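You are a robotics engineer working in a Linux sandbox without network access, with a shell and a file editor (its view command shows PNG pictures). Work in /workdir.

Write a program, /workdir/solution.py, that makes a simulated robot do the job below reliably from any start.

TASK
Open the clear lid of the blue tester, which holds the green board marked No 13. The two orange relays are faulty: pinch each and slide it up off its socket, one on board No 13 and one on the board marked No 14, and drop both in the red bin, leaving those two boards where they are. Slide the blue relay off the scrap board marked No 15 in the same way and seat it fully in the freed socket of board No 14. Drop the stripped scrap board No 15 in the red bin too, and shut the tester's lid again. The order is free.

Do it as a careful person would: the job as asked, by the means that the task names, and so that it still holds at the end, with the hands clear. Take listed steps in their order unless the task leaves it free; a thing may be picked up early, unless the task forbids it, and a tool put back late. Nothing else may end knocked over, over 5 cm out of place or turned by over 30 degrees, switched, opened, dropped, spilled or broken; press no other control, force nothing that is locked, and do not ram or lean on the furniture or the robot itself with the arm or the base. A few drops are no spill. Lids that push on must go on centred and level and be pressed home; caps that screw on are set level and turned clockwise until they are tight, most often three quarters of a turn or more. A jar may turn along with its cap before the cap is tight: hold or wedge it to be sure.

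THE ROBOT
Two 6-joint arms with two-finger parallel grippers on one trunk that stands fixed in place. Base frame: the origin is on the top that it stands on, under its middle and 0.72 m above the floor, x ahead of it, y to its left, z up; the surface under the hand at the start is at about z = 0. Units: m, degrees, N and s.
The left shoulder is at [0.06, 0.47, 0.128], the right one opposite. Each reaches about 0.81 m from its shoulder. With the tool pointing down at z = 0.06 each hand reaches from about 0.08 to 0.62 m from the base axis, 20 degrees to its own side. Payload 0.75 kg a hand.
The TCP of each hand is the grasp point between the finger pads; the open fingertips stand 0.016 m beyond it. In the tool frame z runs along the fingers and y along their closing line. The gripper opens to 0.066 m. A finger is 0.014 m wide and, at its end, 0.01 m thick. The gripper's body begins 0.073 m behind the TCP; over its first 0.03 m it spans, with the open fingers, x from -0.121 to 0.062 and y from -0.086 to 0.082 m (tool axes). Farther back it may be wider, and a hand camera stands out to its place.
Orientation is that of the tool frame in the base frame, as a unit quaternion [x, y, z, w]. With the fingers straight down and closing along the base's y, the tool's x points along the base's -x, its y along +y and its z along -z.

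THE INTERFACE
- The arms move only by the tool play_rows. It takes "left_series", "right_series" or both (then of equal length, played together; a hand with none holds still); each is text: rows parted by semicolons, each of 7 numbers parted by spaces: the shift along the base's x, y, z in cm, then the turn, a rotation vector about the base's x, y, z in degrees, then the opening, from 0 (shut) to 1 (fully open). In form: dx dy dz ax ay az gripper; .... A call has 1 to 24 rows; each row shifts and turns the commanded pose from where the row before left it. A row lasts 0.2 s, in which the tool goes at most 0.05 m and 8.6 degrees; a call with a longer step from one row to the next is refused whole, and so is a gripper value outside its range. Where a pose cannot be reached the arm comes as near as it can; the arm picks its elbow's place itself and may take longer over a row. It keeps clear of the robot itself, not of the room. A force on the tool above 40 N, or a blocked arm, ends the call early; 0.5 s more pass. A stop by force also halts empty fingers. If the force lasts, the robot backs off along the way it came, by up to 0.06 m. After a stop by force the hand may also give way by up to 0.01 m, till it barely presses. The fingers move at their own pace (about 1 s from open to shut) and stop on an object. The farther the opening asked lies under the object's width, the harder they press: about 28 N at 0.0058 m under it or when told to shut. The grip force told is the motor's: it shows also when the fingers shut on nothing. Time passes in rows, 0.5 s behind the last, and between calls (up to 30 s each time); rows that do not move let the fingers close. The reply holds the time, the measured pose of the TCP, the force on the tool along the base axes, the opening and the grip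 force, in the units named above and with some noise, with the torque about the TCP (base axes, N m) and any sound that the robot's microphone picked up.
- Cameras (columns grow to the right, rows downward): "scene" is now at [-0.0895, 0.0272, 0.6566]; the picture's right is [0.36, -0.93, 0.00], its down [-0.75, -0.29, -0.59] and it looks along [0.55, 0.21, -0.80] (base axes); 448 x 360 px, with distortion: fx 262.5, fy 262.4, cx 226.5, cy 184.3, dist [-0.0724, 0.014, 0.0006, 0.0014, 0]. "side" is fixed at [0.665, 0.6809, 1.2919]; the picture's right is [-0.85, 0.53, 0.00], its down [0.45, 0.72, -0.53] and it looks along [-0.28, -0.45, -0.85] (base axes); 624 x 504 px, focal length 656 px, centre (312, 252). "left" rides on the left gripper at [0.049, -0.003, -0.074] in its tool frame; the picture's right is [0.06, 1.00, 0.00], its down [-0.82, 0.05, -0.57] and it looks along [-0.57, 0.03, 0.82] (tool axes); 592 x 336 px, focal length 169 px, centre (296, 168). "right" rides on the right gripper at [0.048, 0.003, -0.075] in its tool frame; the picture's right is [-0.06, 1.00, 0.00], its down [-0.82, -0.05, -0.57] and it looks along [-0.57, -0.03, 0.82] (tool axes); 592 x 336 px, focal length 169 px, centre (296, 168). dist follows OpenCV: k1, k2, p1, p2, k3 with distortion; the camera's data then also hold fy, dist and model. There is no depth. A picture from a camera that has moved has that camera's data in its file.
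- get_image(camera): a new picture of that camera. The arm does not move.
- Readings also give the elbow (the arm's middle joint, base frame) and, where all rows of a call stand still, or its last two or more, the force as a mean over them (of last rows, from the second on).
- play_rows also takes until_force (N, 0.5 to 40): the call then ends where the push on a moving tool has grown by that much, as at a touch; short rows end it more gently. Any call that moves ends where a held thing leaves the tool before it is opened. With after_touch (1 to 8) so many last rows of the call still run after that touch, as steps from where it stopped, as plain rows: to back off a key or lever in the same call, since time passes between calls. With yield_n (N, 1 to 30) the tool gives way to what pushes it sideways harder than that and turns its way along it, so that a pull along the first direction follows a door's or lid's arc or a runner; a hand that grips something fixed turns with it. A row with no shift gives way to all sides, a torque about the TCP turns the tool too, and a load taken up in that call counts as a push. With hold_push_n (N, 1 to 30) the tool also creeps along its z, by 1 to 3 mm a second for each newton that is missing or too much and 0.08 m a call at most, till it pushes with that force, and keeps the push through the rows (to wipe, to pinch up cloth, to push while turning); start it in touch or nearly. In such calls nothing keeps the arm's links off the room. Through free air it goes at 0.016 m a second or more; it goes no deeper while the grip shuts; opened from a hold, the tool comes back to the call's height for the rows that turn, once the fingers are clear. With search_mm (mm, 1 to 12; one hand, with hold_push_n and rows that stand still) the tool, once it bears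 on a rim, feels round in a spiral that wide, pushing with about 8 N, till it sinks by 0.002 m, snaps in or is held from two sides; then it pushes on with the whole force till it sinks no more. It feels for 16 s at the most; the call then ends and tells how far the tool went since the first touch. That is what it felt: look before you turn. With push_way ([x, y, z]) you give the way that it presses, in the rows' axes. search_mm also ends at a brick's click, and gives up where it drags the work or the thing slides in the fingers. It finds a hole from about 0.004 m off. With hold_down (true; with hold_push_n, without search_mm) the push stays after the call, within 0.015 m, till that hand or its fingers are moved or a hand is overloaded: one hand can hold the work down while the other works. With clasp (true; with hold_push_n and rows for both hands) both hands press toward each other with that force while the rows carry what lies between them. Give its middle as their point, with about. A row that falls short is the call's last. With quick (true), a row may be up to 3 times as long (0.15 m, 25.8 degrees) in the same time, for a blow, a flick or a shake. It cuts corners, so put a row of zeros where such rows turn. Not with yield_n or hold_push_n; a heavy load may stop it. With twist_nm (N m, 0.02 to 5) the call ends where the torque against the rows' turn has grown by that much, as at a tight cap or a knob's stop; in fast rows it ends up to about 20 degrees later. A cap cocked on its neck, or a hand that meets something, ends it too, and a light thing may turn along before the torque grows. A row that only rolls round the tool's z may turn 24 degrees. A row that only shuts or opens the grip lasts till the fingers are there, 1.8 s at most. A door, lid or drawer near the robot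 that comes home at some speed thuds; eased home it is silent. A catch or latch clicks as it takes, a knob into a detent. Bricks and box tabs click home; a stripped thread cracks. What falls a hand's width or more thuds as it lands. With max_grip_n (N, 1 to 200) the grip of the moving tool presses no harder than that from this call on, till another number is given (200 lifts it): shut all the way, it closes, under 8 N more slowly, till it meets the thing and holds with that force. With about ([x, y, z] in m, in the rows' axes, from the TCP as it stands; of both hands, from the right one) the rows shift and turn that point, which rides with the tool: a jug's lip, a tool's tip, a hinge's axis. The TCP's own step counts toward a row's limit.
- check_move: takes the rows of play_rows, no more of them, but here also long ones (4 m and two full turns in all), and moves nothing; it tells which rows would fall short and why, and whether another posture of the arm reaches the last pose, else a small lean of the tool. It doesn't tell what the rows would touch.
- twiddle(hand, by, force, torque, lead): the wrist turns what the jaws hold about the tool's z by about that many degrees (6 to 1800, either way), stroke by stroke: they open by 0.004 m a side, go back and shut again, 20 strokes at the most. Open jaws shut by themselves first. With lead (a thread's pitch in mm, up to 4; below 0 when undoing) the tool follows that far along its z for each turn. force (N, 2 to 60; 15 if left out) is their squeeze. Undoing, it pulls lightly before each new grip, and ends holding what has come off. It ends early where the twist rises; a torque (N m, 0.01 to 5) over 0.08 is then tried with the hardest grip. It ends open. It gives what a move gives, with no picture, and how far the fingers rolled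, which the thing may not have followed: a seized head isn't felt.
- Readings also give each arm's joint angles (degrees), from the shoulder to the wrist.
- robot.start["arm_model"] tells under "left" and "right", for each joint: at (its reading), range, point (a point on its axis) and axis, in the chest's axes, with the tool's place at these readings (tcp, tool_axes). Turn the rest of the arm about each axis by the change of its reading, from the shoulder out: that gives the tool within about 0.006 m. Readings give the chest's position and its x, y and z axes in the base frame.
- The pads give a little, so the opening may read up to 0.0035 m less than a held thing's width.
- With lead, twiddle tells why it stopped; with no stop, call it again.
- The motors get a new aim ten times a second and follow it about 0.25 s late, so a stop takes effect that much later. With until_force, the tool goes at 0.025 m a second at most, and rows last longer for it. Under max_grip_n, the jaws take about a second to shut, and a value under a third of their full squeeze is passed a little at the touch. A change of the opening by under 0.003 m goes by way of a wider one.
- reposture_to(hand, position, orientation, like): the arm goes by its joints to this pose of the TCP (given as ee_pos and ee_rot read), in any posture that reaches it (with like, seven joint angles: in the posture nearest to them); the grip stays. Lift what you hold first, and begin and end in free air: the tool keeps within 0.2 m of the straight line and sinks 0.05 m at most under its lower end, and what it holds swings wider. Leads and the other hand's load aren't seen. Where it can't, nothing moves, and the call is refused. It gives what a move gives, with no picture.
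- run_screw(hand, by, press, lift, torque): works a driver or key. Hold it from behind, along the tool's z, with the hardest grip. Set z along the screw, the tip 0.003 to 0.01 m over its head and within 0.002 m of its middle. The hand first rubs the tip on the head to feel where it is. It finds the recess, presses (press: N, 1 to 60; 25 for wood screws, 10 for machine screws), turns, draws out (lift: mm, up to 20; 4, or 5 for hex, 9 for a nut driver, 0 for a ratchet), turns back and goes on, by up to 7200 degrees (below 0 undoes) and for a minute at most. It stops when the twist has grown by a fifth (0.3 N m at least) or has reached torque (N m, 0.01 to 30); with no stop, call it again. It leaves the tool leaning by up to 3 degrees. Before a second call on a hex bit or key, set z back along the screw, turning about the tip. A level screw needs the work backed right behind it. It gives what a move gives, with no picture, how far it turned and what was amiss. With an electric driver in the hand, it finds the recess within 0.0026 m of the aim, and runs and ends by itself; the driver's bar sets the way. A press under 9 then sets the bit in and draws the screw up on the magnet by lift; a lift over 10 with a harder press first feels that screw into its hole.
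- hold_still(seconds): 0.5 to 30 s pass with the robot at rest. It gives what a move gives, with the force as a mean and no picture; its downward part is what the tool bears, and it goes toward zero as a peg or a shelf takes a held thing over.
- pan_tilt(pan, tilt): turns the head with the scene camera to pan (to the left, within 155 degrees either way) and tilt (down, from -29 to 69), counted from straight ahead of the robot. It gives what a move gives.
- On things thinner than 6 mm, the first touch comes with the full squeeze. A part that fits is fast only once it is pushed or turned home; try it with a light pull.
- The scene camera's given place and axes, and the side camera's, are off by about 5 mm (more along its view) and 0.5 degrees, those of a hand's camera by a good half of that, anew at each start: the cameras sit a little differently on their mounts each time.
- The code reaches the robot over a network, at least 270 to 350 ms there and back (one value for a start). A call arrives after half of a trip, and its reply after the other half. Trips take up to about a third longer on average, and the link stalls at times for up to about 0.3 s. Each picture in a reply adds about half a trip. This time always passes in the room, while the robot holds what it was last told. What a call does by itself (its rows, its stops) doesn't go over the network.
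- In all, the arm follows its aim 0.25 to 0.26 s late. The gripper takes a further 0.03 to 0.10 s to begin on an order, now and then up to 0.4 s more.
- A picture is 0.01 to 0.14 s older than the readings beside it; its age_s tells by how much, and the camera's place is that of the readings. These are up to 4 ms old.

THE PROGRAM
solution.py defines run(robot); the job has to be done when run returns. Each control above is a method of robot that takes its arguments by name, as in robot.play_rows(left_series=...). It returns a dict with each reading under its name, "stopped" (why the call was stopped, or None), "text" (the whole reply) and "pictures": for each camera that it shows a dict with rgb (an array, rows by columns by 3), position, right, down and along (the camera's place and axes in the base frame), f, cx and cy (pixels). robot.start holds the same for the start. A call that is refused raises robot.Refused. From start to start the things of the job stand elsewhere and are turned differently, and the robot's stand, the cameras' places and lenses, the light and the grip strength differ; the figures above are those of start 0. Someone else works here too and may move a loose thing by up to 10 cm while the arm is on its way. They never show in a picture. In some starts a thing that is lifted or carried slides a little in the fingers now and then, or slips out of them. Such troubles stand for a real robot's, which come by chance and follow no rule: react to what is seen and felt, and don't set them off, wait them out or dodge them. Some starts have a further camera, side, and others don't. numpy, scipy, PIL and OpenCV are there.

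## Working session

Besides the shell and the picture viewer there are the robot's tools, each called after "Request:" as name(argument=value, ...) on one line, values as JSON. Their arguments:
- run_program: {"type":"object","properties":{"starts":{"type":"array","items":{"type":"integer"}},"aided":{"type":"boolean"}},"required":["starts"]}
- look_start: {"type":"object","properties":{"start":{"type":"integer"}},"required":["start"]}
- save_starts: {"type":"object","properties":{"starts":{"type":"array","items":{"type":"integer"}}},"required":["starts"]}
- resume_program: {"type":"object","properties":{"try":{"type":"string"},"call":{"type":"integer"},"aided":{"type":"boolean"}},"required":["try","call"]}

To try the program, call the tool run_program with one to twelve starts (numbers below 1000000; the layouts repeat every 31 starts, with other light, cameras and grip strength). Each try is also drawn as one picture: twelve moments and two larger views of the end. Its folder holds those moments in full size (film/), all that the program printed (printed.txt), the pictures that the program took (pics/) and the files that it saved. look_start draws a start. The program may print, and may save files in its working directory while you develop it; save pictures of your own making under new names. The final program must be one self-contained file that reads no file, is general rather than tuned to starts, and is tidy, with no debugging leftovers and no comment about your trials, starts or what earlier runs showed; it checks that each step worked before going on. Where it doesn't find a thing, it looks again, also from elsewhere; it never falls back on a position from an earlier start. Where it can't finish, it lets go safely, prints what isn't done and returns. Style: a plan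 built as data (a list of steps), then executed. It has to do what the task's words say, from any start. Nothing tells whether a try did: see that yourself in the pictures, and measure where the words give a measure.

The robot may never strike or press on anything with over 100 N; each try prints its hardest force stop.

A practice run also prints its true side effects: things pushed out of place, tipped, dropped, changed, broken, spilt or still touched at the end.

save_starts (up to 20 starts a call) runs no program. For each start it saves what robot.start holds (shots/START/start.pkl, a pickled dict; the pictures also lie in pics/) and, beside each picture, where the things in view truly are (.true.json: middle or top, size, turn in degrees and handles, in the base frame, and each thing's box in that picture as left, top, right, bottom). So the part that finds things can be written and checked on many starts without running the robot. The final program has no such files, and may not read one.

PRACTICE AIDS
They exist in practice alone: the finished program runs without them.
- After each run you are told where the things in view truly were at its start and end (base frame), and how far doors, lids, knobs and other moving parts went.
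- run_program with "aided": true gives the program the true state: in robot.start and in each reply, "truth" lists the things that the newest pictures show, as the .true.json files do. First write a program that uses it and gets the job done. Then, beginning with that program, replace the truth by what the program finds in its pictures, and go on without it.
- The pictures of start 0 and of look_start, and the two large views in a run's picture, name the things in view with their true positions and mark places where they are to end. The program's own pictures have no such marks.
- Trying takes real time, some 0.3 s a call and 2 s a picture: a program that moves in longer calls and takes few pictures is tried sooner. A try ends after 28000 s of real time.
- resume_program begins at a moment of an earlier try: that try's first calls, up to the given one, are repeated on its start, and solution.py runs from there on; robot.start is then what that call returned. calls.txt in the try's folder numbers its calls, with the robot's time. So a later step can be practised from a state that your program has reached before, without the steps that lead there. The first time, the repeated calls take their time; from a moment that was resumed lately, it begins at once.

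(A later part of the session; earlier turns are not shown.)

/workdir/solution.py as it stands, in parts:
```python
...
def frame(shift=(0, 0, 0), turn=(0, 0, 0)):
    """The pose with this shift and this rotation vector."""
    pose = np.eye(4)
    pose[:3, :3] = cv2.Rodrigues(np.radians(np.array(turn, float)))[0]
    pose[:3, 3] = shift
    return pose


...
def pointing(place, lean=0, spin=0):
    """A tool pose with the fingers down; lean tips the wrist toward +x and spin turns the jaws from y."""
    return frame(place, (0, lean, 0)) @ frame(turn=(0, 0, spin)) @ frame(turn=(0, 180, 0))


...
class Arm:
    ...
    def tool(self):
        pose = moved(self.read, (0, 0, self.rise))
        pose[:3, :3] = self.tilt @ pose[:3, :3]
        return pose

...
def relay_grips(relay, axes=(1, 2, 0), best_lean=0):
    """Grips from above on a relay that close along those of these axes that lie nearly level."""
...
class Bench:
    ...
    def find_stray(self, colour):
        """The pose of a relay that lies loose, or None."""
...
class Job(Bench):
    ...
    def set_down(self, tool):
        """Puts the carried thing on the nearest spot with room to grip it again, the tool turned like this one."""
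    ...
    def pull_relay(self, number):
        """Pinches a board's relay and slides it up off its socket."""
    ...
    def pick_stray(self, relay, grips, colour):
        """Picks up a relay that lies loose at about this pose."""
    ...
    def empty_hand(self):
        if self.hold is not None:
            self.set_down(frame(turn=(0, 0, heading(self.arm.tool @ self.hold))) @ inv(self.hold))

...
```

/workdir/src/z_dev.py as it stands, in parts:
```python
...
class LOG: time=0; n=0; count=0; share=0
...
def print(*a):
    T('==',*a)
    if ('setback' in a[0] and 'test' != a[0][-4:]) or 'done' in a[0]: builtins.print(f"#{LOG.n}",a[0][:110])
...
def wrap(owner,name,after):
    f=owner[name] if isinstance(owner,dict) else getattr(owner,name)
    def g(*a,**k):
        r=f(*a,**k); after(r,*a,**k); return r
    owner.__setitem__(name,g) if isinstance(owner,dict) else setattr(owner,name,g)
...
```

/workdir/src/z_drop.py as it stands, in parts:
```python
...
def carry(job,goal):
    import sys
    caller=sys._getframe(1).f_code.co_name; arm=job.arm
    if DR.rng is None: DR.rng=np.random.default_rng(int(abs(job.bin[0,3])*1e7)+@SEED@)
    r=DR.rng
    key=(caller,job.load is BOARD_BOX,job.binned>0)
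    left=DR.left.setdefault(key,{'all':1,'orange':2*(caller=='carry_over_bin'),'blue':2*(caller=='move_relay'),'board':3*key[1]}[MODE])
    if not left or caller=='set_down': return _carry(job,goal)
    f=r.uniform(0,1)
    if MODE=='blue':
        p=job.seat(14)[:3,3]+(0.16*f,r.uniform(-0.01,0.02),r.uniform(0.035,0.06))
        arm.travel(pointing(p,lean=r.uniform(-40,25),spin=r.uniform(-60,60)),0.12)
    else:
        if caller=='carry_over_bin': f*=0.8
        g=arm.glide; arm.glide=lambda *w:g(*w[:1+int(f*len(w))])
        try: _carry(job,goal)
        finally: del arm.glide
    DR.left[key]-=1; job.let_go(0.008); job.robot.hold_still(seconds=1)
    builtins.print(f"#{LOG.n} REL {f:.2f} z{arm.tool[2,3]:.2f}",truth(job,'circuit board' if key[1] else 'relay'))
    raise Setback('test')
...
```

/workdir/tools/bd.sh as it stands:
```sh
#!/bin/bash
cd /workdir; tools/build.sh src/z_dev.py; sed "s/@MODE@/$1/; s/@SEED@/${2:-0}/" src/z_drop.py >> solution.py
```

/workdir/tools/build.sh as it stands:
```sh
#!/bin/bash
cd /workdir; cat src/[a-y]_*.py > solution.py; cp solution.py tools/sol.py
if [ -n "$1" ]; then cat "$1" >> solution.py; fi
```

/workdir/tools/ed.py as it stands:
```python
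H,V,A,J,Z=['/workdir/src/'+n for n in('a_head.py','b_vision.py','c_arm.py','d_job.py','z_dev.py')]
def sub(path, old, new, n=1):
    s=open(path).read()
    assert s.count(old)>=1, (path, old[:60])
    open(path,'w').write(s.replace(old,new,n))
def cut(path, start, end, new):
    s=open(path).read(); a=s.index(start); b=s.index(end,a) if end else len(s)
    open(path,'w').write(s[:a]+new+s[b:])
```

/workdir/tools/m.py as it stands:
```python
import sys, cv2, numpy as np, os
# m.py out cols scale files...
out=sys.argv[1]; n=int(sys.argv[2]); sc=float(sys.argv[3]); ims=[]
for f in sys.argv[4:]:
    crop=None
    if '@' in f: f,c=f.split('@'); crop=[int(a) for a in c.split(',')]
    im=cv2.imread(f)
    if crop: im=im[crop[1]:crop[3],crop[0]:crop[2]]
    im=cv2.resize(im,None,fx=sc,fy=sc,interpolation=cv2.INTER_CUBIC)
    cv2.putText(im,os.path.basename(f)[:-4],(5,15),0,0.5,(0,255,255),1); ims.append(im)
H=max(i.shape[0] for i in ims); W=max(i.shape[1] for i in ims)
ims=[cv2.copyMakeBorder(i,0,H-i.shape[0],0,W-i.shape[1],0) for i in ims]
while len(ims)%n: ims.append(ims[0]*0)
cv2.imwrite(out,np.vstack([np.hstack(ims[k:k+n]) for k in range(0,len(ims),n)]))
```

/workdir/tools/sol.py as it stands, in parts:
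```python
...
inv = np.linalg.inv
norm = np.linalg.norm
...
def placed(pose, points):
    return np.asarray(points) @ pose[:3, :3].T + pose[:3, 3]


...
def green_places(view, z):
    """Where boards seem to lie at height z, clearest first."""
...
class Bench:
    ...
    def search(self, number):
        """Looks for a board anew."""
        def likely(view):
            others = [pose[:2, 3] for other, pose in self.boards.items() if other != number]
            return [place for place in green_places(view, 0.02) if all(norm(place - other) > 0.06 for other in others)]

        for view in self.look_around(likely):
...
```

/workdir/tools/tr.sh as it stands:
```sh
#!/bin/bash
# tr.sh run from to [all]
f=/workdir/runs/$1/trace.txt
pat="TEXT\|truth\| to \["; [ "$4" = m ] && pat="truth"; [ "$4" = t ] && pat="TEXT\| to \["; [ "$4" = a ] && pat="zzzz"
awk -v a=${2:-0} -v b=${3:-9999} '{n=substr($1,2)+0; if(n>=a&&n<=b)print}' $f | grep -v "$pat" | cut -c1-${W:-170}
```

```bash
cd /workdir && python3 - <<'E'
import glob,re,numpy as np
for r in sorted(glob.glob('runs/01[89]_*')+glob.glob('runs/02[34]_*')):
    L=open(r+'/trace.txt').read().split('\n'); out=[]; on=False; first=[]
    for l in L:
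        if '== drop board' in l: on=True
        m=re.search(r'board \d+ \[([^\]]*)\]\[([^\]]*)\]',l)
        if m:
            v=np.array(m.group(1).split(),float); w=np.array(m.group(2).split(),float)
            if 20<np.linalg.norm(v[:2])<100: out.append(l.split()[0]+str(v))
            if on and v[0]>100 and not first: first=[v[:2].tolist(),w[2]]
    print(r[5:],first,out)
E
```

```text
018_start40 [[385.8, 423.1], np.float64(-1.0)] []
018_start41 [[382.9, 420.8], np.float64(-1.0)] []
018_start42 [[386.7, 410.5], np.float64(-0.9)] []
018_start43 [[365.0, 479.8], np.float64(-4.9)] ['#170[-32.3  12.5  -2. ]']
018_start44 [[378.4, 151.1], np.float64(-0.4)] []
018_start45 [[382.3, 377.9], np.float64(-0.6)] []
018_start46 [[375.8, 144.7], np.float64(-0.9)] []
018_start47 [[378.8, 152.8], np.float64(2.6)] []
019_start43 [[363.4, 479.7], np.float64(-4.6)] ['#101[-32.4  10.9  -2.1]']
019_start48 [[377.9, 148.5], np.float64(-0.7)] []
019_start49 [[378.7, 148.8], np.float64(3.4)] []
019_start50 [[391.6, 418.2], np.float64(4.1)] []
019_start51 [[384.2, 204.2], np.float64(-0.4)] ['#103[-28.7  18.1  -2.4]']
019_start52 [[393.2, 403.9], np.float64(-1.7)] []
019_start53 [[382.6, 102.8], np.float64(-1.2)] []
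019_start54 [[380.0, 102.0], np.float64(1.2)] []
019_start55 [[378.9, 147.8], np.float64(0.7)] []
019_start56 [[378.5, 99.8], np.float64(1.6)] []
019_start57 [[376.6, 102.5], np.float64(1.9)] []
019_start58 [[116.9, 194.9], np.float64(4.6)] []
023_start59 [[379.3, 149.4], np.float64(0.8)] []
023_start60 [[391.8, 411.8], np.float64(-0.8)] []
023_start61 [[376.9, 149.4], np.float64(1.7)] []
023_start62 [[394.1, 412.4], np.float64(-2.7)] []
023_start63 [[380.0, 102.0], np.float64(0.1)] []
023_start64 [[380.8, 99.4], np.float64(0.2)] []
023_start65 [[396.3, 467.9], np.float64(2.1)] []
023_start66 [[379.0, 203.7], np.float64(0.4)] []
023_start67 [[380.6, 149.5], np.float64(-1.6)] []
023_start68 [[380.3, 154.1], np.float64(1.7)] []
023_start69 [[382.6, 150.4], np.float64(-3.1)] []
023_start70 [[389.3, 480.6], np.float64(1.4)] []
024_start66 [[379.6, 202.1], np.float64(0.1)] []
024_start70 [[388.8, 479.2], np.float64(1.1)] []
024_start71 [[381.5, 150.4], np.float64(-1.4)] []
024_start72 [[381.1, 153.9], np.float64(-0.3)] []
024_start73 [[380.4, 153.8], np.float64(-0.9)] []
024_start74 [[367.8, 480.4], np.float64(-4.4)] []
024_start75 [[380.5, 149.1], np.float64(-0.7)] []
024_start76 [[382.4, 104.1], np.float64(-0.4)] []
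024_start77 [[375.6, 145.2], np.float64(-1.1)] []
024_start78 [[389.3, 428.8], np.float64(2.7)] []
024_start79 [[393.9, 406.8], np.float64(-0.4)] []
024_start80 [[375.8, 150.0], np.float64(3.3)] []
```

```bash
cd /workdir && python3 - <<'E'
import glob,re
for r in sorted(glob.glob('runs/01[3-9]_*')+glob.glob('runs/02*_*')):
    try: L=open(r+'/trace.txt').read().split('\n')
    except: continue
    for i,l in enumerate(L):
        if 'setback' in l and 'left the tool' in l:
            prev=[x for x in L[:i] if ' to [' in x][-1]; nxt=([x for x in L[i:] if ' to [' in x]+[''])[0]
            st=[x for x in L[:i] if ' == ' in x and 'setback' not in x][-1]
            g=lambda x:re.search(r'to (\[[^\]]*\])',x).group(1) if x else ''
            print(r[5:],st.split('== ')[1][:26],'|',prev.split()[1],g(prev),'->',l.split()[1],re.search(r'row \d+',l).group(0),g(nxt))
E
```

```text
013_start12 seat the blue relay on boa | t258 [388.1 251.4  46.8] -> t263 row 12 [232.2 251.2 107.4]
014_start12 drop the relay of board No | t64 [232.4 251.5  48.9] -> t69 row 1 [232.5 251.9 109.3]
015_start19 drop the relay of board No | t156 [395.5 473.5 102.6] -> t163 row 9 [346.9 386.7 242.5]
015_start26 drop board No 15 in the bi | t387 [336.5 107.7  40.2] -> t395 row 9 [335.4 100.2 219.2]
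016_start5 drop the relay of board No | t228 [299.5 199.7  44.3] -> t233 row 9 [275.8 145.9 141.9]
017_start6 strip | t105 [385.6 202.5  48.3] -> t113 row 11 [317.8 110.1 153.4]
020_start21 seat the blue relay on boa | t177 [367.9 197.7  76.9] -> t184 row 18 [258.3 236.3 133.1]
022_start58 drop the relay of board No | t61 [227.5 254.   38. ] -> t64 row 10 [228.1 252.2 118.7]
022_start58 drop the relay of board No | t104 [226.1 262.6  74.2] -> t106 row 1 [213.6 265.6 131.8]
022_start58 seat the blue relay on boa | t317 [292.1 284.9  43.6] -> t321 row 15 [316.9 276.6 127.8]
022_start58 seat the blue relay on boa | t378 [312.5 278.   72.7] -> t384 row 18 [195.8 142.9 124.4]
022_start58 seat the blue relay on boa | t776 [174.   64.4  69.4] -> t781 row 16 [196.4 171.1 141.1]
022_start9 drop the relay of board No | t61 [227.2 201.4  39.5] -> t64 row 14 [225.9 201.6 129.4]
023_start66 drop the relay of board No | t225 [227.2 252.9  70.9] -> t232 row 17 [330.4 129.9 232.4]
023_start66 drop board No 15 in the bi | t638 [336.3 210.9  32.2] -> t641 row 12 [336.2 210.9 114.6]
023_start70 drop the relay of board No | t98 [388.5 523.9  93.1] -> t102 row 15 [351.  523.  171.8]
024_start71 drop the relay of board No | t209 [225.8 201.9  69.7] -> t214 row 11 [276.7 111.2 169.2]
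024_start77 drop board No 15 in the bi | t348 [332.4 153.   62.2] -> t354 row 10 [325.9 115.8 236.9]
024_start79 seat the blue relay on boa | t270 [385.8 206.   39.9] -> t274 row 16 [384.8 207.6 127.9]
```

```bash
cd /workdir && cat > /tmp/e4.py <<'E'
from ed import *
sub(J,'''            return [place for place in green_places(view, 0.02) if all(norm(place - other) > 0.06 for other in others)]
''','''            last = [self.boards[number][:2, 3]] if number in self.boards else []
            return last + [place for place in green_places(view, 0.02)
                           if all(norm(place - other) > 0.06 for other in others + last)]
''')
sub('/workdir/src/z_drop.py','''        if caller=='carry_over_bin': f*=0.8
        g=arm.glide; arm.glide=lambda *w:g(*w[:1+int(f*len(w))])
''','''        def part(*w):
            ys=np.array([abs(placed(inv(job.bin)@t@job.hold,(0,0,0))[1]) for t in w])
            g(*w[:1+int(np.argmax(ys<0.075+0.09*f-0.02))])
        g=arm.glide; arm.glide=part
''')
E
tools/py /tmp/e4.py; tools/bd.sh board 3
```

```text
(no output)
```

Request:
run_program(starts=[0,1,3,4,7,8,10,11], aided=true)

```text
start 0: the program ran to its end; ended at 1449 s after 542 calls; force stops 0; side effects: blue relay was dropped, not set down; picture: runs/025_start0/film.png
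truly, at the start (base frame, m): tester lid middle [0.386, 0.42, 0.089], turned to -0.0 degrees (shut 0.0, open 85.0); relay middle [0.392, 0.472, 0.069], turned -90.0 degrees; reject bin middle [0.317, -0.035, 0.063], turned 85.0 degrees; relay middle [0.222, 0.202, 0.017], turned -90.0 degrees; relay middle [0.382, 0.202, 0.017], turned -90.0 degrees; relay socket of board No 14 top [0.222, 0.202, 0.002], turned -90.0 degrees; circuit board middle [0.38, 0.15, 0.01], turned -90.0 degrees; lid middle [0.43, -0.47, 0.236], turned -90.0 degrees; deionised water bottle middle [0.43, -0.47, 0.122], turned -90.0 degrees; antistatic brush middle [0.27, -0.5, 0.018], turned -90.0 degrees; tester power switch middle [0.267, 0.335, 0.071], turned to 0.0 degrees (shut 0.0, open 90.0); tester start button middle [0.267, 0.385, 0.061], slid to -0.0 (shut 0.0, open 0.004); spare gripper jaw middle [0.26, -0.41, 0.006], turned -90.0 degrees; circuit board middle [0.435, -0.66, 0.064], turned -90.0 degrees; circuit board middle [0.39, 0.42, 0.062], turned -90.0 degrees; stock bin middle [0.315, -0.245, 0.063], turned -90.0 degrees
truly, at the end (base frame, m): tester lid middle [0.386, 0.42, 0.089], turned to -0.0 degrees (shut 0.0, open 85.0); relay middle [0.392, 0.472, 0.069], turned -90.0 degrees; reject bin middle [0.317, -0.036, 0.063], turned 84.0 degrees; relay middle [0.222, 0.202, 0.017], turned -90.0 degrees; relay middle [0.333, -0.056, 0.02], turned 68.0 degrees; relay socket of board No 14 top [0.222, 0.202, 0.002], turned -90.0 degrees; circuit board middle [0.413, 0.054, 0.079], turned -96.0 degrees; lid middle [0.43, -0.47, 0.236], turned -90.0 degrees; deionised water bottle middle [0.43, -0.47, 0.122], turned -90.0 degrees; board tester plug middle [0.558,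 0.1, 0.046], turned -90.0 degrees; antistatic brush middle [0.27, -0.5, 0.018], turned -90.0 degrees; loader magazine door middle [0.662, -0.067, 0.303], turned to 0.0 degrees (shut 0.0, open 90.0); circuit board middle [0.22, 0.15, 0.01], turned -90.0 degrees; relay middle [0.365, -0.219, 0.019], turned -84.0 degrees; spare gripper jaw middle [0.26, -0.41, 0.006], turned -90.0 degrees; stock bin middle [0.315, -0.245, 0.063], turned -90.0 degrees
truly, parts that move: tester lid turns from 0 (shut) to 85 (open) degrees: -0 at the start, -0 to -0 on the way, -0 at the end; tester power switch turns from 0 (shut) to 90 (open) degrees: 0 at the start, 0 to 0 on the way, 0 at the end; tester start button slides from 0 (shut) to 4 (open) mm: -0 at the start, -0 to -0 on the way, -0 at the end; loader magazine door turns from 0 (shut) to 90 (open) degrees: 0 at the start, 0 to 0 on the way, 0 at the end
#53 REL 0.73 z0.19 [0.38, 0.114, 0.01]-94.0/0 [0.22, 0.15, 0.01]-90.0/0
#81 REL 0.38 z0.19 [0.413, 0.054, 0.079]-96.0/74 [0.22, 0.15, 0.01]-90.0/0
#122   setback: board No 15 was not found
#161   setback: board No 15 was not found
#197   setback: board No 15 was not found
#236   setback: board No 15 was not found
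#275   setback: board No 15 was not found
#314   setback: board No 15 was not found
#350   setback: board No 15 was not found
#389   setback: board No 15 was not found
#428   setback: board No 15 was not found
#464   setback: board No 15 was not found
#500   setback: board No 15 was not found
#539   setback: board No 15 was not found
#542 Not done: drop board No 15 in the bin

start 1: the program ran to its end; ended at 216 s after 96 calls; force stops 0; side effects: blue relay was dropped, not set down; picture: runs/025_start1/film.png
truly, at the start (base frame, m): tester lid middle [0.386, 0.37, 0.089], turned to -0.0 degrees (shut 0.0, open 85.0); relay middle [0.392, 0.422, 0.069], turned -90.0 degrees; reject bin middle [0.335, -0.09, 0.063], turned 100.0 degrees; relay middle [0.222, 0.152, 0.017], turned -90.0 degrees; relay middle [0.382, 0.152, 0.017], turned -90.0 degrees; relay socket of board No 14 top [0.222, 0.152, 0.002], turned -90.0 degrees; circuit board middle [0.38, 0.1, 0.01], turned -90.0 degrees; lid middle [0.43, -0.52, 0.236], turned -90.0 degrees; deionised water bottle middle [0.43, -0.52, 0.122], turned -90.0 degrees; tester power switch middle [0.267, 0.285, 0.071], turned to 0.0 degrees (shut 0.0, open 90.0); tester start button middle [0.267, 0.335, 0.061], slid to -0.0 (shut 0.0, open 0.004); circuit board middle [0.39, 0.37, 0.062], turned -90.0 degrees; board tester middle [0.355, 0.37, 0.035], turned -90.0 degrees; antistatic brush middle [0.27, -0.55, 0.018], turned -90.0 degrees; spare gripper jaw middle [0.26, -0.46, 0.006], turned -90.0 degrees; stock bin middle [0.315, -0.295, 0.063], turned -90.0 degrees
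truly, at the end (base frame, m): tester lid middle [0.386, 0.37, 0.089], turned to -0.0 degrees (shut 0.0, open 85.0); relay middle [0.392, 0.422, 0.069], turned -90.0 degrees; reject bin middle [0.336, -0.091, 0.063], turned 100.0 degrees; relay middle [0.222, 0.152, 0.017], turned -90.0 degrees; relay middle [0.361, -0.068, 0.019], turned -31.0 degrees; relay socket of board No 14 top [0.222, 0.152, 0.002], turned -90.0 degrees; circuit board middle [0.349, -0.092, 0.05], turned -80.0 degrees; lid middle [0.43, -0.52, 0.236], turned -90.0 degrees; relay middle [0.285, -0.267, 0.019], turned -100.0 degrees; circuit board middle [0.22, 0.1, 0.01], turned -90.0 degrees; deionised water bottle middle [0.43, -0.52, 0.122], turned -90.0 degrees; stock bin middle [0.315, -0.295, 0.063], turned -90.0 degrees; relay middle [0.365, -0.269, 0.019], turned -84.0 degrees; relay middle [0.29, -0.321, 0.019], turned -92.0 degrees; antistatic brush middle [0.27, -0.55, 0.018], turned -90.0 degrees; spare gripper jaw middle [0.26, -0.46, 0.006], turned -90.0 degrees
truly, parts that move: tester lid turns from 0 (shut) to 85 (open) degrees: -0 at the start, -0 to -0 on the way, -0 at the end; tester power switch turns from 0 (shut) to 90 (open) degrees: 0 at the start, 0 to 0 on the way, 0 at the end; tester start button slides from 0 (shut) to 4 (open) mm: -0 at the start, -0 to -0 on the way, -0 at the end; loader magazine door turns from 0 (shut) to 90 (open) degrees: 0 at the start, 0 to 0 on the way, 0 at the end
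#55 REL 0.86 z0.18 [0.355, 0.071, 0.01]-79.0/0 [0.22, 0.1, 0.01]-90.0/0
#87 REL 0.39 z0.22 [0.349, -0.092, 0.05]-80.0/28 [0.22, 0.1, 0.01]-90.0/0
#96 All done.

start 3: the program ran to its end; ended at 480 s after 201 calls; force stops 0; side effects: blue relay was dropped, not set down; picture: runs/025_start3/film.png
truly, at the start (base frame, m): tester lid middle [0.386, 0.47, 0.089], turned to -0.0 degrees (shut 0.0, open 85.0); relay middle [0.392, 0.522, 0.069], turned -90.0 degrees; reject bin middle [0.369, 0.017, 0.063], turned -92.0 degrees; relay middle [0.222, 0.252, 0.017], turned -90.0 degrees; relay middle [0.382, 0.252, 0.017], turned -90.0 degrees; relay socket of board No 14 top [0.222, 0.252, 0.002], turned -90.0 degrees; circuit board middle [0.38, 0.2, 0.01], turned -90.0 degrees; lid middle [0.43, -0.42, 0.236], turned -90.0 degrees; deionised water bottle middle [0.43, -0.42, 0.122], turned -90.0 degrees; tester power switch middle [0.267, 0.385, 0.071], turned to 0.0 degrees (shut 0.0, open 90.0); antistatic brush middle [0.27, -0.45, 0.018], turned -90.0 degrees; tester start button middle [0.267, 0.435, 0.061], slid to -0.0 (shut 0.0, open 0.004); circuit board middle [0.435, -0.61, 0.064], turned -90.0 degrees; spare gripper jaw middle [0.26, -0.36, 0.006], turned -90.0 degrees; circuit board middle [0.475, -0.61, 0.064], turned -90.0 degrees; circuit board middle [0.515, -0.61, 0.064], turned -90.0 degrees
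truly, at the end (base frame, m): tester lid middle [0.386, 0.47, 0.089], turned to -0.0 degrees (shut 0.0, open 85.0); relay middle [0.392, 0.522, 0.069], turned -90.0 degrees; reject bin middle [0.37, 0.014, 0.063], turned -93.0 degrees; relay middle [0.222, 0.252, 0.017], turned -90.0 degrees; relay middle [0.376, -0.006, 0.019], turned -79.0 degrees; relay socket of board No 14 top [0.222, 0.252, 0.002], turned -90.0 degrees; circuit board middle [0.351, 0.03, 0.037], turned 177.0 degrees; lid middle [0.43, -0.42, 0.236], turned -90.0 degrees; circuit board middle [0.219, 0.2, 0.01], turned -90.0 degrees; deionised water bottle middle [0.43, -0.42, 0.122], turned -90.0 degrees; relay middle [0.285, -0.167, 0.019], turned -100.0 degrees; stock bin middle [0.315, -0.195, 0.063], turned -90.0 degrees; relay middle [0.365, -0.169, 0.019], turned -84.0 degrees; antistatic brush middle [0.27, -0.45, 0.018], turned -90.0 degrees; relay middle [0.29, -0.221, 0.019], turned -92.0 degrees; circuit board middle [0.435, -0.61, 0.064], turned -90.0 degrees
truly, parts that move: tester lid turns from 0 (shut) to 85 (open) degrees: -0 at the start, -0 to -0 on the way, -0 at the end; tester power switch turns from 0 (shut) to 90 (open) degrees: 0 at the start, 0 to 0 on the way, 0 at the end; tester start button slides from 0 (shut) to 4 (open) mm: -0 at the start, -0 to -0 on the way, -0 at the end; loader magazine door turns from 0 (shut) to 90 (open) degrees: 0 at the start, 0 to 0 on the way, 0 at the end
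#55   setback: stopped in row 11 (left hand): the held thing left the tool; the commanded pose is now the measured
#84 REL 0.85 z0.19 [0.381, 0.174, 0.01]-95.0/0 [0.219, 0.2, 0.01]-90.0/0
#108   setback: stopped in row 12 (left hand): the held thing left the tool; the commanded pose is now the measured
#136 REL 0.77 z0.19 [0.385, 0.168, 0.01]-93.0/0 [0.219, 0.2, 0.01]-90.0/0
#164 REL 0.93 z0.19 [0.402, 0.176, 0.01]-91.0/0 [0.219, 0.2, 0.01]-90.0/0
#201 All done.

start 4: the program ran to its end; ended at 201 s after 91 calls; force stops 0; side effects: blue relay was dropped, not set down; picture: runs/025_start4/film.png
truly, at the start (base frame, m): tester lid middle [0.386, 0.47, 0.089], turned to -0.0 degrees (shut 0.0, open 85.0); relay middle [0.392, 0.522, 0.069], turned -90.0 degrees; reject bin middle [0.416, -0.004, 0.063], turned -88.0 degrees; relay middle [0.222, 0.252, 0.017], turned -90.0 degrees; relay middle [0.382, 0.252, 0.017], turned -90.0 degrees; relay socket of board No 14 top [0.222, 0.252, 0.002], turned -90.0 degrees; circuit board middle [0.38, 0.2, 0.01], turned -90.0 degrees; lid middle [0.43, -0.42, 0.236], turned -90.0 degrees; deionised water bottle middle [0.43, -0.42, 0.122], turned -90.0 degrees; tester power switch middle [0.267, 0.385, 0.071], turned to 0.0 degrees (shut 0.0, open 90.0); tester start button middle [0.267, 0.435, 0.061], slid to -0.0 (shut 0.0, open 0.004); antistatic brush middle [0.27, -0.45, 0.018], turned -90.0 degrees; circuit board middle [0.435, -0.61, 0.064], turned -90.0 degrees; circuit board middle [0.39, 0.47, 0.062], turned -90.0 degrees; spare gripper jaw middle [0.26, -0.36, 0.006], turned -90.0 degrees; board tester middle [0.355, 0.47, 0.035], turned -90.0 degrees
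truly, at the end (base frame, m): tester lid middle [0.386, 0.47, 0.089], turned to -0.0 degrees (shut 0.0, open 85.0); relay middle [0.392, 0.522, 0.069], turned -90.0 degrees; reject bin middle [0.416, -0.004, 0.063], turned -88.0 degrees; relay middle [0.222, 0.252, 0.017], turned -90.0 degrees; relay middle [0.408, -0.003, 0.019], turned -98.0 degrees; relay socket of board No 14 top [0.222, 0.252, 0.002], turned -90.0 degrees; circuit board middle [0.408, -0.014, 0.027], turned -177.0 degrees; lid middle [0.43, -0.42, 0.236], turned -90.0 degrees; deionised water bottle middle [0.43, -0.42, 0.122], turned -90.0 degrees; relay middle [0.285, -0.167, 0.019], turned -100.0 degrees; relay middle [0.365, -0.169, 0.019], turned -84.0 degrees; stock bin middle [0.315, -0.195, 0.063], turned -90.0 degrees; circuit board middle [0.22, 0.2, 0.01], turned -90.0 degrees; board tester plug middle [0.558, 0.15, 0.046], turned -90.0 degrees; relay middle [0.29, -0.221, 0.019], turned -92.0 degrees; antistatic brush middle [0.27, -0.45, 0.018], turned -90.0 degrees
truly, parts that move: tester lid turns from 0 (shut) to 85 (open) degrees: -0 at the start, -0 to -0 on the way, -0 at the end; tester power switch turns from 0 (shut) to 90 (open) degrees: 0 at the start, 0 to 0 on the way, 0 at the end; tester start button slides from 0 (shut) to 4 (open) mm: -0 at the start, -0 to -0 on the way, -0 at the end; loader magazine door turns from 0 (shut) to 90 (open) degrees: 0 at the start, 0 to 0 on the way, 0 at the end
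#55 REL 0.49 z0.19 [0.379, 0.138, 0.01]-174.0/0 [0.22, 0.2, 0.01]-90.0/0
#83 REL 0.26 z0.19 [0.408, -0.014, 0.027]-177.0/177 [0.22, 0.2, 0.01]-90.0/0
#91 All done.

start 7: the program ran to its end; ended at 358 s after 149 calls; force stops 0; side effects: blue relay was dropped, not set down; picture: runs/025_start7/film.png
truly, at the start (base frame, m): tester lid middle [0.386, 0.42, 0.089], turned to -0.0 degrees (shut 0.0, open 85.0); relay middle [0.392, 0.472, 0.069], turned -90.0 degrees; reject bin middle [0.221, -0.049, 0.063], turned 74.0 degrees; relay middle [0.222, 0.202, 0.017], turned -90.0 degrees; relay middle [0.382, 0.202, 0.017], turned -90.0 degrees; relay socket of board No 14 top [0.222, 0.202, 0.002], turned -90.0 degrees; circuit board middle [0.38, 0.15, 0.01], turned -90.0 degrees; lid middle [0.43, -0.47, 0.236], turned -90.0 degrees; deionised water bottle middle [0.43, -0.47, 0.122], turned -90.0 degrees; tester start button middle [0.267, 0.385, 0.061], slid to -0.0 (shut 0.0, open 0.004); tester power switch middle [0.267, 0.335, 0.071], turned to 0.0 degrees (shut 0.0, open 90.0); antistatic brush middle [0.27, -0.5, 0.018], turned -90.0 degrees; circuit board middle [0.39, 0.42, 0.062], turned -90.0 degrees; spare gripper jaw middle [0.26, -0.41, 0.006], turned -90.0 degrees; board tester middle [0.355, 0.42, 0.035], turned -90.0 degrees; circuit board middle [0.435, -0.66, 0.064], turned -90.0 degrees
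truly, at the end (base frame, m): tester lid middle [0.386, 0.42, 0.089], turned to -0.0 degrees (shut 0.0, open 85.0); relay middle [0.392, 0.472, 0.069], turned -90.0 degrees; reject bin middle [0.221, -0.053, 0.063], turned 71.0 degrees; relay middle [0.222, 0.202, 0.017], turned -90.0 degrees; relay middle [0.21, -0.091, 0.019], turned -103.0 degrees; relay socket of board No 14 top [0.222, 0.202, 0.002], turned -90.0 degrees; circuit board middle [0.226, -0.038, 0.032], turned 161.0 degrees; lid middle [0.43, -0.47, 0.236], turned -90.0 degrees; circuit board middle [0.22, 0.15, 0.01], turned -90.0 degrees; deionised water bottle middle [0.43, -0.47, 0.122], turned -90.0 degrees; antistatic brush middle [0.27, -0.5, 0.018], turned -90.0 degrees; relay middle [0.285, -0.217, 0.019], turned -100.0 degrees; spare gripper jaw middle [0.26, -0.41, 0.006], turned -90.0 degrees; stock bin middle [0.315, -0.245, 0.063], turned -90.0 degrees; circuit board middle [0.435, -0.66, 0.064], turned -90.0 degrees; relay middle [0.29, -0.271, 0.019], turned -92.0 degrees
truly, parts that move: tester lid turns from 0 (shut) to 85 (open) degrees: -0 at the start, -0 to -0 on the way, -0 at the end; tester start button slides from 0 (shut) to 4 (open) mm: -0 at the start, -0 to -0 on the way, -0 at the end; tester power switch turns from 0 (shut) to 90 (open) degrees: 0 at the start, 0 to 0 on the way, 0 at the end
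#54 REL 0.82 z0.18 [0.332, 0.078, 0.011]-105.0/1 [0.22, 0.15, 0.01]-90.0/0
#83 REL 0.36 z0.19 [0.337, 0.078, 0.011]-107.0/1 [0.22, 0.15, 0.01]-90.0/0
#112 REL 0.84 z0.20 [0.326, 0.079, 0.011]-108.0/2 [0.22, 0.15, 0.01]-90.0/0
#149 All done.

start 8: the program ran to its end; ended at 1452 s after 530 calls; force stops 0; side effects: none; picture: runs/025_start8/film.png
truly, at the start (base frame, m): tester lid middle [0.386, 0.47, 0.089], turned to -0.0 degrees (shut 0.0, open 85.0); relay middle [0.392, 0.522, 0.069], turned -90.0 degrees; reject bin middle [0.358, 0.017, 0.063], turned 94.0 degrees; relay middle [0.222, 0.252, 0.017], turned -90.0 degrees; relay middle [0.382, 0.252, 0.017], turned -90.0 degrees; relay socket of board No 14 top [0.222, 0.252, 0.002], turned -90.0 degrees; circuit board middle [0.38, 0.2, 0.01], turned -90.0 degrees; lid middle [0.43, -0.42, 0.236], turned -90.0 degrees; tester power switch middle [0.267, 0.385, 0.071], turned to 0.0 degrees (shut 0.0, open 90.0); deionised water bottle middle [0.43, -0.42, 0.122], turned -90.0 degrees; tester start button middle [0.267, 0.435, 0.061], slid to -0.0 (shut 0.0, open 0.004); antistatic brush middle [0.27, -0.45, 0.018], turned -90.0 degrees; circuit board middle [0.39, 0.47, 0.062], turned -90.0 degrees; circuit board middle [0.435, -0.61, 0.064], turned -90.0 degrees; board tester middle [0.355, 0.47, 0.035], turned -90.0 degrees; spare gripper jaw middle [0.26, -0.36, 0.006], turned -90.0 degrees
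truly, at the end (base frame, m): tester lid middle [0.386, 0.47, 0.089], turned to -0.0 degrees (shut 0.0, open 85.0); relay middle [0.392, 0.522, 0.069], turned -90.0 degrees; reject bin middle [0.358, 0.017, 0.063], turned 94.0 degrees; relay middle [0.222, 0.252, 0.017], turned -90.0 degrees; relay middle [0.283, 0.033, 0.019], turned 162.0 degrees; relay socket of board No 14 top [0.222, 0.252, 0.002], turned -90.0 degrees; circuit board middle [0.306, 0.117, 0.06], turned -176.0 degrees; lid middle [0.43, -0.42, 0.236], turned -90.0 degrees; deionised water bottle middle [0.43, -0.42, 0.122], turned -90.0 degrees; relay middle [0.365, -0.169, 0.019], turned -84.0 degrees; stock bin middle [0.315, -0.195, 0.063], turned -90.0 degrees; relay middle [0.285, -0.167, 0.019], turned -100.0 degrees; antistatic brush middle [0.27, -0.45, 0.018], turned -90.0 degrees; board tester plug middle [0.558, 0.15, 0.046], turned -90.0 degrees; loader magazine door middle [0.662, -0.017, 0.303], turned to 0.0 degrees (shut 0.0, open 90.0); relay middle [0.37, -0.223, 0.019], turned -76.0 degrees
truly, parts that move: tester lid turns from 0 (shut) to 85 (open) degrees: -0 at the start, -0 to -0 on the way, -0 at the end; tester power switch turns from 0 (shut) to 90 (open) degrees: 0 at the start, 0 to 0 on the way, 0 at the end; tester start button slides from 0 (shut) to 4 (open) mm: -0 at the start, -0 to -0 on the way, -0 at the end; loader magazine door turns from 0 (shut) to 90 (open) degrees: 0 at the start, 0 to 0 on the way, 0 at the end
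#57 REL 0.22 z0.19 [0.306, 0.117, 0.06]-176.0/71 [0.22, 0.2, 0.01]-90.0/0
#95   setback: board No 15 was not found
#131   setback: board No 15 was not found
#167   setback: board No 15 was not found
#203   setback: board No 15 was not found
#239   setback: board No 15 was not found
#275   setback: board No 15 was not found
#311   setback: board No 15 was not found
#347   setback: board No 15 was not found
#383   setback: board No 15 was not found
#419   setback: board No 15 was not found
#455   setback: board No 15 was not found
#491   setback: board No 15 was not found
#527   setback: board No 15 was not found
#530 Not done: drop board No 15 in the bin

start 10: the program ran to its end; ended at 1650 s after 544 calls; force stops 0; side effects: blue relay was dropped, not set down; picture: runs/025_start10/film.png
truly, at the start (base frame, m): tester lid middle [0.386, 0.42, 0.089], turned to -0.0 degrees (shut 0.0, open 85.0); relay middle [0.392, 0.472, 0.069], turned -90.0 degrees; reject bin middle [0.252, -0.057, 0.063], turned 90.0 degrees; relay middle [0.222, 0.202, 0.017], turned -90.0 degrees; relay middle [0.382, 0.202, 0.017], turned -90.0 degrees; relay socket of board No 14 top [0.222, 0.202, 0.002], turned -90.0 degrees; circuit board middle [0.38, 0.15, 0.01], turned -90.0 degrees; lid middle [0.43, -0.47, 0.236], turned -90.0 degrees; deionised water bottle middle [0.43, -0.47, 0.122], turned -90.0 degrees; tester power switch middle [0.267, 0.335, 0.071], turned to 0.0 degrees (shut 0.0, open 90.0); tester start button middle [0.267, 0.385, 0.061], slid to -0.0 (shut 0.0, open 0.004); circuit board middle [0.39, 0.42, 0.062], turned -90.0 degrees; antistatic brush middle [0.27, -0.5, 0.018], turned -90.0 degrees; board tester middle [0.355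, 0.42, 0.035], turned -90.0 degrees; spare gripper jaw middle [0.26, -0.41, 0.006], turned -90.0 degrees; circuit board middle [0.435, -0.66, 0.064], turned -90.0 degrees
truly, at the end (base frame, m): tester lid middle [0.386, 0.42, 0.089], turned to -0.0 degrees (shut 0.0, open 85.0); relay middle [0.392, 0.472, 0.069], turned -90.0 degrees; reject bin middle [0.252, -0.059, 0.063], turned 89.0 degrees; relay middle [0.221, 0.203, 0.017], turned -90.0 degrees; relay middle [0.271, -0.076, 0.02], turned 79.0 degrees; relay socket of board No 14 top [0.221, 0.204, 0.002], turned -90.0 degrees; circuit board middle [0.307, 0.061, 0.052], turned 179.0 degrees; lid middle [0.43, -0.47, 0.236], turned -90.0 degrees; deionised water bottle middle [0.43, -0.47, 0.122], turned -90.0 degrees; board tester plug middle [0.558, 0.1, 0.046], turned -90.0 degrees; antistatic brush middle [0.27, -0.5, 0.018], turned -90.0 degrees; circuit board middle [0.219, 0.152, 0.01], turned -90.0 degrees; loader magazine door middle [0.662, -0.067, 0.303], turned to 0.0 degrees (shut 0.0, open 90.0); relay middle [0.365, -0.219, 0.019], turned -84.0 degrees; spare gripper jaw middle [0.26, -0.41, 0.006], turned -90.0 degrees; relay middle [0.285, -0.217, 0.019], turned -100.0 degrees
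truly, parts that move: tester lid turns from 0 (shut) to 85 (open) degrees: -0 at the start, -0 to -0 on the way, -0 at the end; tester power switch turns from 0 (shut) to 90 (open) degrees: 0 at the start, 0 to 0 on the way, 0 at the end; tester start button slides from 0 (shut) to 4 (open) mm: -0 at the start, -0 to -0 on the way, -0 at the end; loader magazine door turns from 0 (shut) to 90 (open) degrees: 0 at the start, 0 to 0 on the way, 0 at the end
#54 REL 0.98 z0.19 [0.372, 0.11, 0.01]-108.0/0 [0.22, 0.15, 0.01]-90.0/0
#82 REL 0.87 z0.19 [0.392, 0.091, 0.01]-113.0/0 [0.22, 0.15, 0.01]-90.0/0
#110 REL 0.72 z0.19 [0.307, 0.061, 0.052]179.0/48 [0.219, 0.152, 0.01]-90.0/0
#151   setback: board No 15 was not found
#190   setback: board No 15 was not found
#229   setback: board No 15 was not found
#268   setback: board No 15 was not found
#307   setback: board No 15 was not found
#346   setback: board No 15 was not found
#385   setback: board No 15 was not found
#424   setback: board No 15 was not found
#463   setback: board No 15 was not found
#502   setback: board No 15 was not found
#541   setback: board No 15 was not found
#544 Not done: drop board No 15 in the bin

start 11: the program ran to its end; ended at 283 s after 120 calls; force stops 0; side effects: blue relay was dropped, not set down; picture: runs/025_start11/film.png
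truly, at the start (base frame, m): tester lid middle [0.386, 0.42, 0.089], turned to -0.0 degrees (shut 0.0, open 85.0); relay middle [0.392, 0.472, 0.069], turned -90.0 degrees; reject bin middle [0.407, -0.046, 0.063], turned 74.0 degrees; relay middle [0.222, 0.202, 0.017], turned -90.0 degrees; relay middle [0.382, 0.202, 0.017], turned -90.0 degrees; relay socket of board No 14 top [0.222, 0.202, 0.002], turned -90.0 degrees; circuit board middle [0.38, 0.15, 0.01], turned -90.0 degrees; lid middle [0.43, -0.47, 0.236], turned -90.0 degrees; deionised water bottle middle [0.43, -0.47, 0.122], turned -90.0 degrees; tester power switch middle [0.267, 0.335, 0.071], turned to 0.0 degrees (shut 0.0, open 90.0); tester start button middle [0.267, 0.385, 0.061], slid to -0.0 (shut 0.0, open 0.004); circuit board middle [0.39, 0.42, 0.062], turned -90.0 degrees; board tester middle [0.355, 0.42, 0.035], turned -90.0 degrees; antistatic brush middle [0.27, -0.5, 0.018], turned -90.0 degrees; spare gripper jaw middle [0.26, -0.41, 0.006], turned -90.0 degrees; circuit board middle [0.435, -0.66, 0.064], turned -90.0 degrees
truly, at the end (base frame, m): tester lid middle [0.386, 0.42, 0.089], turned to -0.0 degrees (shut 0.0, open 85.0); relay middle [0.392, 0.472, 0.069], turned -90.0 degrees; reject bin middle [0.41, -0.047, 0.063], turned 74.0 degrees; relay middle [0.222, 0.202, 0.017], turned -90.0 degrees; relay middle [0.438, -0.111, 0.02], turned 97.0 degrees; relay socket of board No 14 top [0.222, 0.202, 0.002], turned -90.0 degrees; circuit board middle [0.396, -0.031, 0.036], turned 164.0 degrees; lid middle [0.43, -0.47, 0.236], turned -90.0 degrees; deionised water bottle middle [0.43, -0.47, 0.122], turned -90.0 degrees; circuit board middle [0.22, 0.15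, 0.01], turned -90.0 degrees; board tester plug middle [0.558, 0.1, 0.046], turned -90.0 degrees; relay middle [0.285, -0.217, 0.019], turned -100.0 degrees; relay middle [0.365, -0.219, 0.019], turned -84.0 degrees; stock bin middle [0.315, -0.245, 0.063], turned -90.0 degrees; antistatic brush middle [0.27, -0.5, 0.018], turned -90.0 degrees; board tester cord middle [0.513, 0.198, 0.009]
truly, parts that move: tester lid turns from 0 (shut) to 85 (open) degrees: -0 at the start, -0 to -0 on the way, -0 at the end; tester power switch turns from 0 (shut) to 90 (open) degrees: 0 at the start, 0 to 0 on the way, 0 at the end; tester start button slides from 0 (shut) to 4 (open) mm: -0 at the start, -0 to -0 on the way, -0 at the end; loader magazine door turns from 0 (shut) to 90 (open) degrees: 0 at the start, 0 to 0 on the way, 0 at the end
#54 REL 0.89 z0.19 [0.411, 0.116, 0.01]-105.0/0 [0.22, 0.15, 0.01]-90.0/0
#82 REL 0.79 z0.19 [0.44, 0.107, 0.01]-105.0/0 [0.22, 0.15, 0.01]-90.0/0
#111 REL 0.06 z0.20 [0.396, -0.031, 0.036]164.0/23 [0.22, 0.15, 0.01]-90.0/0
#120 All done.
```

```bash
cd /workdir && W=130 tools/tr.sh 025_start0 88 122 m | grep -v "board \|TEXT" | head -24; for s in 0 8 10; do ls runs/025_start$s/pics | grep png | awk -F_ '{printf "%s%s ",$1,substr($2,1,1)}' | cut -c1-420; echo; done; python3 -c "import cv2;print(cv2.__version__)"
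```

```text
#88 t208     see_bin 0.57 [302.2 -34.7   0. ][ 0.   0.  -6.6]
#89 t211  to [206.3   6.6 200. ] lean 0 err [ 0.7  0.7 -0.8][0.2 0.2 0.1] op 45.2
#90 t211     see_bin 0.64 [298.7 -33.1   0. ][ 0.   0.  -7.2]
#90 t211     area 0.0005
#91 t214  to [207.    7.3 199.2] lean 0 err [-0.1  0.   0.2][ 0.1 -0.1 -0. ] op 45.2
#93 t220  to [360.  112.8 210. ] lean 0 err [-0.9 -0.2 -0.3][ 0.1  0.  -0.3] op 45.2
#96 t231  to [305. 490. 210.] lean 0 err [-1.5 -0.   6. ][ 0.1 -1.2 -0. ] op 45.2
#99 t246  to [230. 150. 210.] lean 0 err [0.  1.9 1.8][-0.1  0.  -0.1] op 45.2
#102 t257  to [360. 150. 210.] lean 0 err [-1.3  1.5  4.7][-0.4 -0.5 -0.3] op 45.2
#105 t262  to [230. 300. 210.] lean 0 err [ 1.5 -0.2  1. ][-0.2 -0.1 -0.1] op 45.2
#108 t266  to [360. 300. 210.] lean 0 err [-1.2  0.6  1.3][ 0.  -0.4  0.2] op 45.2
#111 t275  to [230. 450. 210.] lean 0 err [1.5 0.6 4.4][-0.1 -1.5  0. ] op 45.2
#114 t284  to [360. 450. 210.] lean 0 err [-0.3  0.2  1.1][-0.   0.2  0.2] op 45.2
#117 t297  to [230.   0. 210.] lean 0 err [-0.2  1.7  8. ][-0.9 -0.2 -0.1] op 45.2
#120 t302  to [360.   0. 210.] lean 8 err [ 0.1 -0.7  0.9][0.2 0.  0.2] op 45.2
000l 000r 000s 000s 004s 006l 007l 011s 013l 014l 018l 019l 020l 021s 026l 029l 037l 038s 041s 045s 047l 048l 052l 055l 062s 067s 074l 076l 079s 081l 082l 086l 088l 096s 101s 108l 110l 112s 114l 115l 118l 119l 122l 123l 125l 126l 129l 130l 132l 133l 135l 136l 139l 140l 143l 144l 146l 147l 153l 155l 157s 159l 160l 163l 164l 166l 167l 170l 171l 173l 174l 176l 177l 180l 181l 183l 184l 187l 188l 190l 191l 196l 198l 201s 

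000l 000r 000s 000s 004s 006l 007l 011s 013l 014l 018l 019l 022l 023l 024l 026s 031l 034l 042l 043s 046s 050s 052l 053l 058l 061l 068s 073s 080l 082l 084s 086l 087l 090l 091l 094l 095l 098l 099l 101l 102l 105l 106l 108l 109l 112l 113l 115l 116l 122l 124l 126s 128l 129l 131l 132l 135l 136l 139l 140l 142l 143l 145l 146l 149l 150l 152l 153l 156l 157l 162l 164l 166s 168l 169l 171l 172l 175l 176l 178l 179l 182l 183l 185l 

000l 000r 000s 000s 004s 006l 008l 011s 013l 015l 018l 019l 020l 022s 027l 030l 038l 039s 043s 048s 050l 051l 055l 057l 065s 070s 077l 079l 082s 084l 085l 089l 091l 098s 102s 109l 111l 113s 115l 116l 120l 122l 129s 133s 139l 142l 144s 146l 147l 150l 151l 153l 154l 157l 158l 160l 161l 163l 164l 167l 168l 170l 171l 174l 175l 177l 178l 184l 186l 188s 190l 191l 193l 194l 197l 198l 200l 201l 203l 204l 207l 208l 210l 211l 

4.12.0
```

```bash
cd /workdir && r=runs/025_start; tools/py tools/m.py view/a.png 2 1.0 ${r}0/pics/114_left.png ${r}0/pics/129_left.png ${r}8/pics/086_left.png ${r}8/pics/105_left.png ${r}10/pics/146_left.png ${r}10/pics/160_left.png
```

```text
(no output)
```

View /workdir/view/a.png

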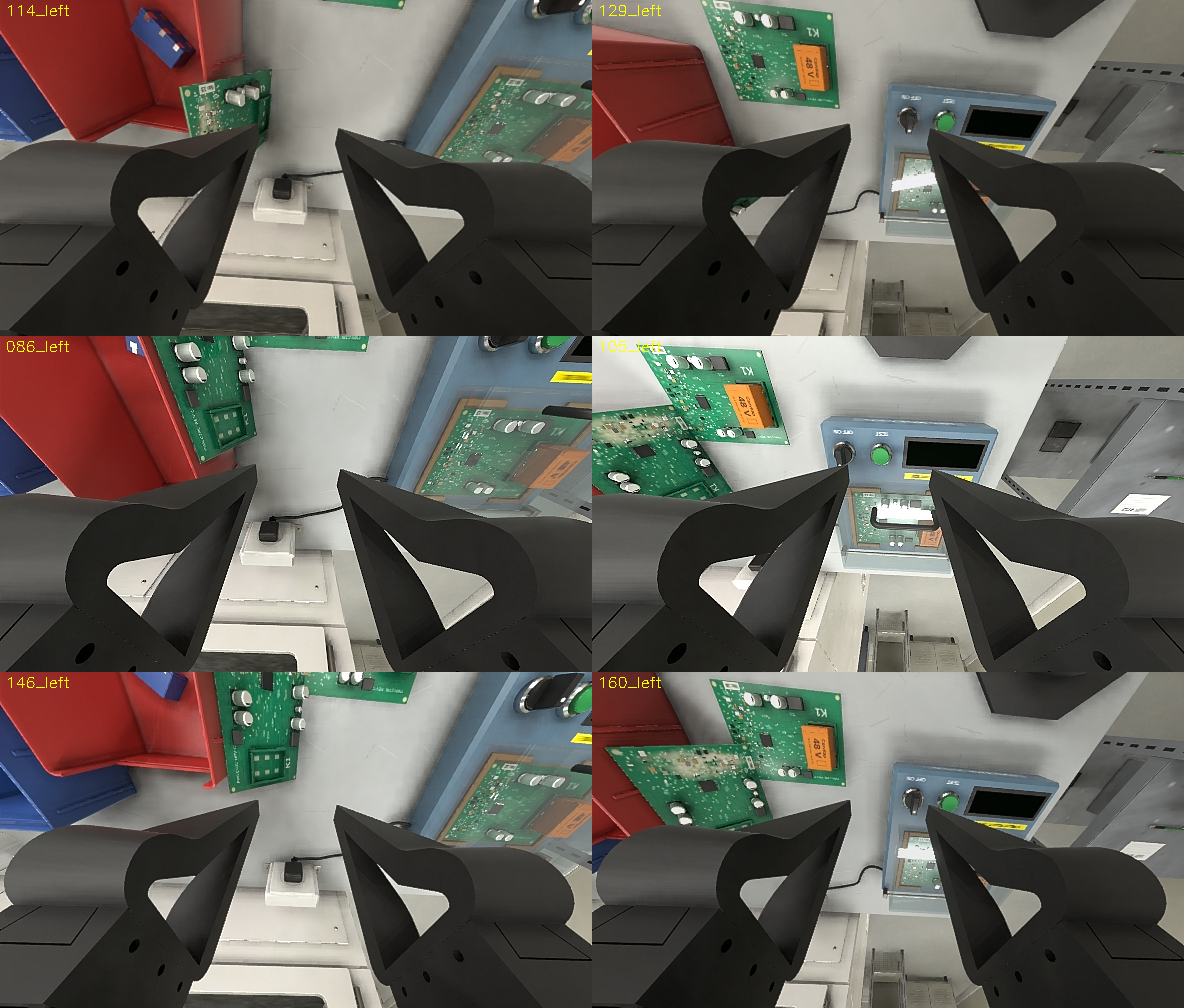

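```bash
cd /workdir && cat > src/z_roll.py <<'E'

# puts the blue relay down gently and has it rolled over once round
PLAN=[p for p in PLAN if 'lid' not in p[0] and 'No 13' not in p[0] and 'board No 15' not in p[0]]
def prepare(job):
    if 15 in job.sockets: job.pull_relay(15)
    job.empty_hand()
    relay=job.find_stray('blue')
    relay = max((relay @ frame(turn=(roll, 0, 0)) for roll in range(0, 360, 90)), key=lambda pose: pose[2, 2])
    job.pick_stray(relay, relay_grips(relay, axes=[0], best_lean=15), "blue")
    job.set_down(pointing((0, 0, 0), lean=-48))
PLAN.insert(2,('prepare',(prepare,),True))
wrap(Job,'set_down',lambda r,s,t:builtins.print(f"#{LOG.n} set down at",s.arm.tool[:3,3]*1000))
E
tools/build.sh src/z_dev.py; cat src/z_roll.py >> solution.py
```

```text
(no output)
```

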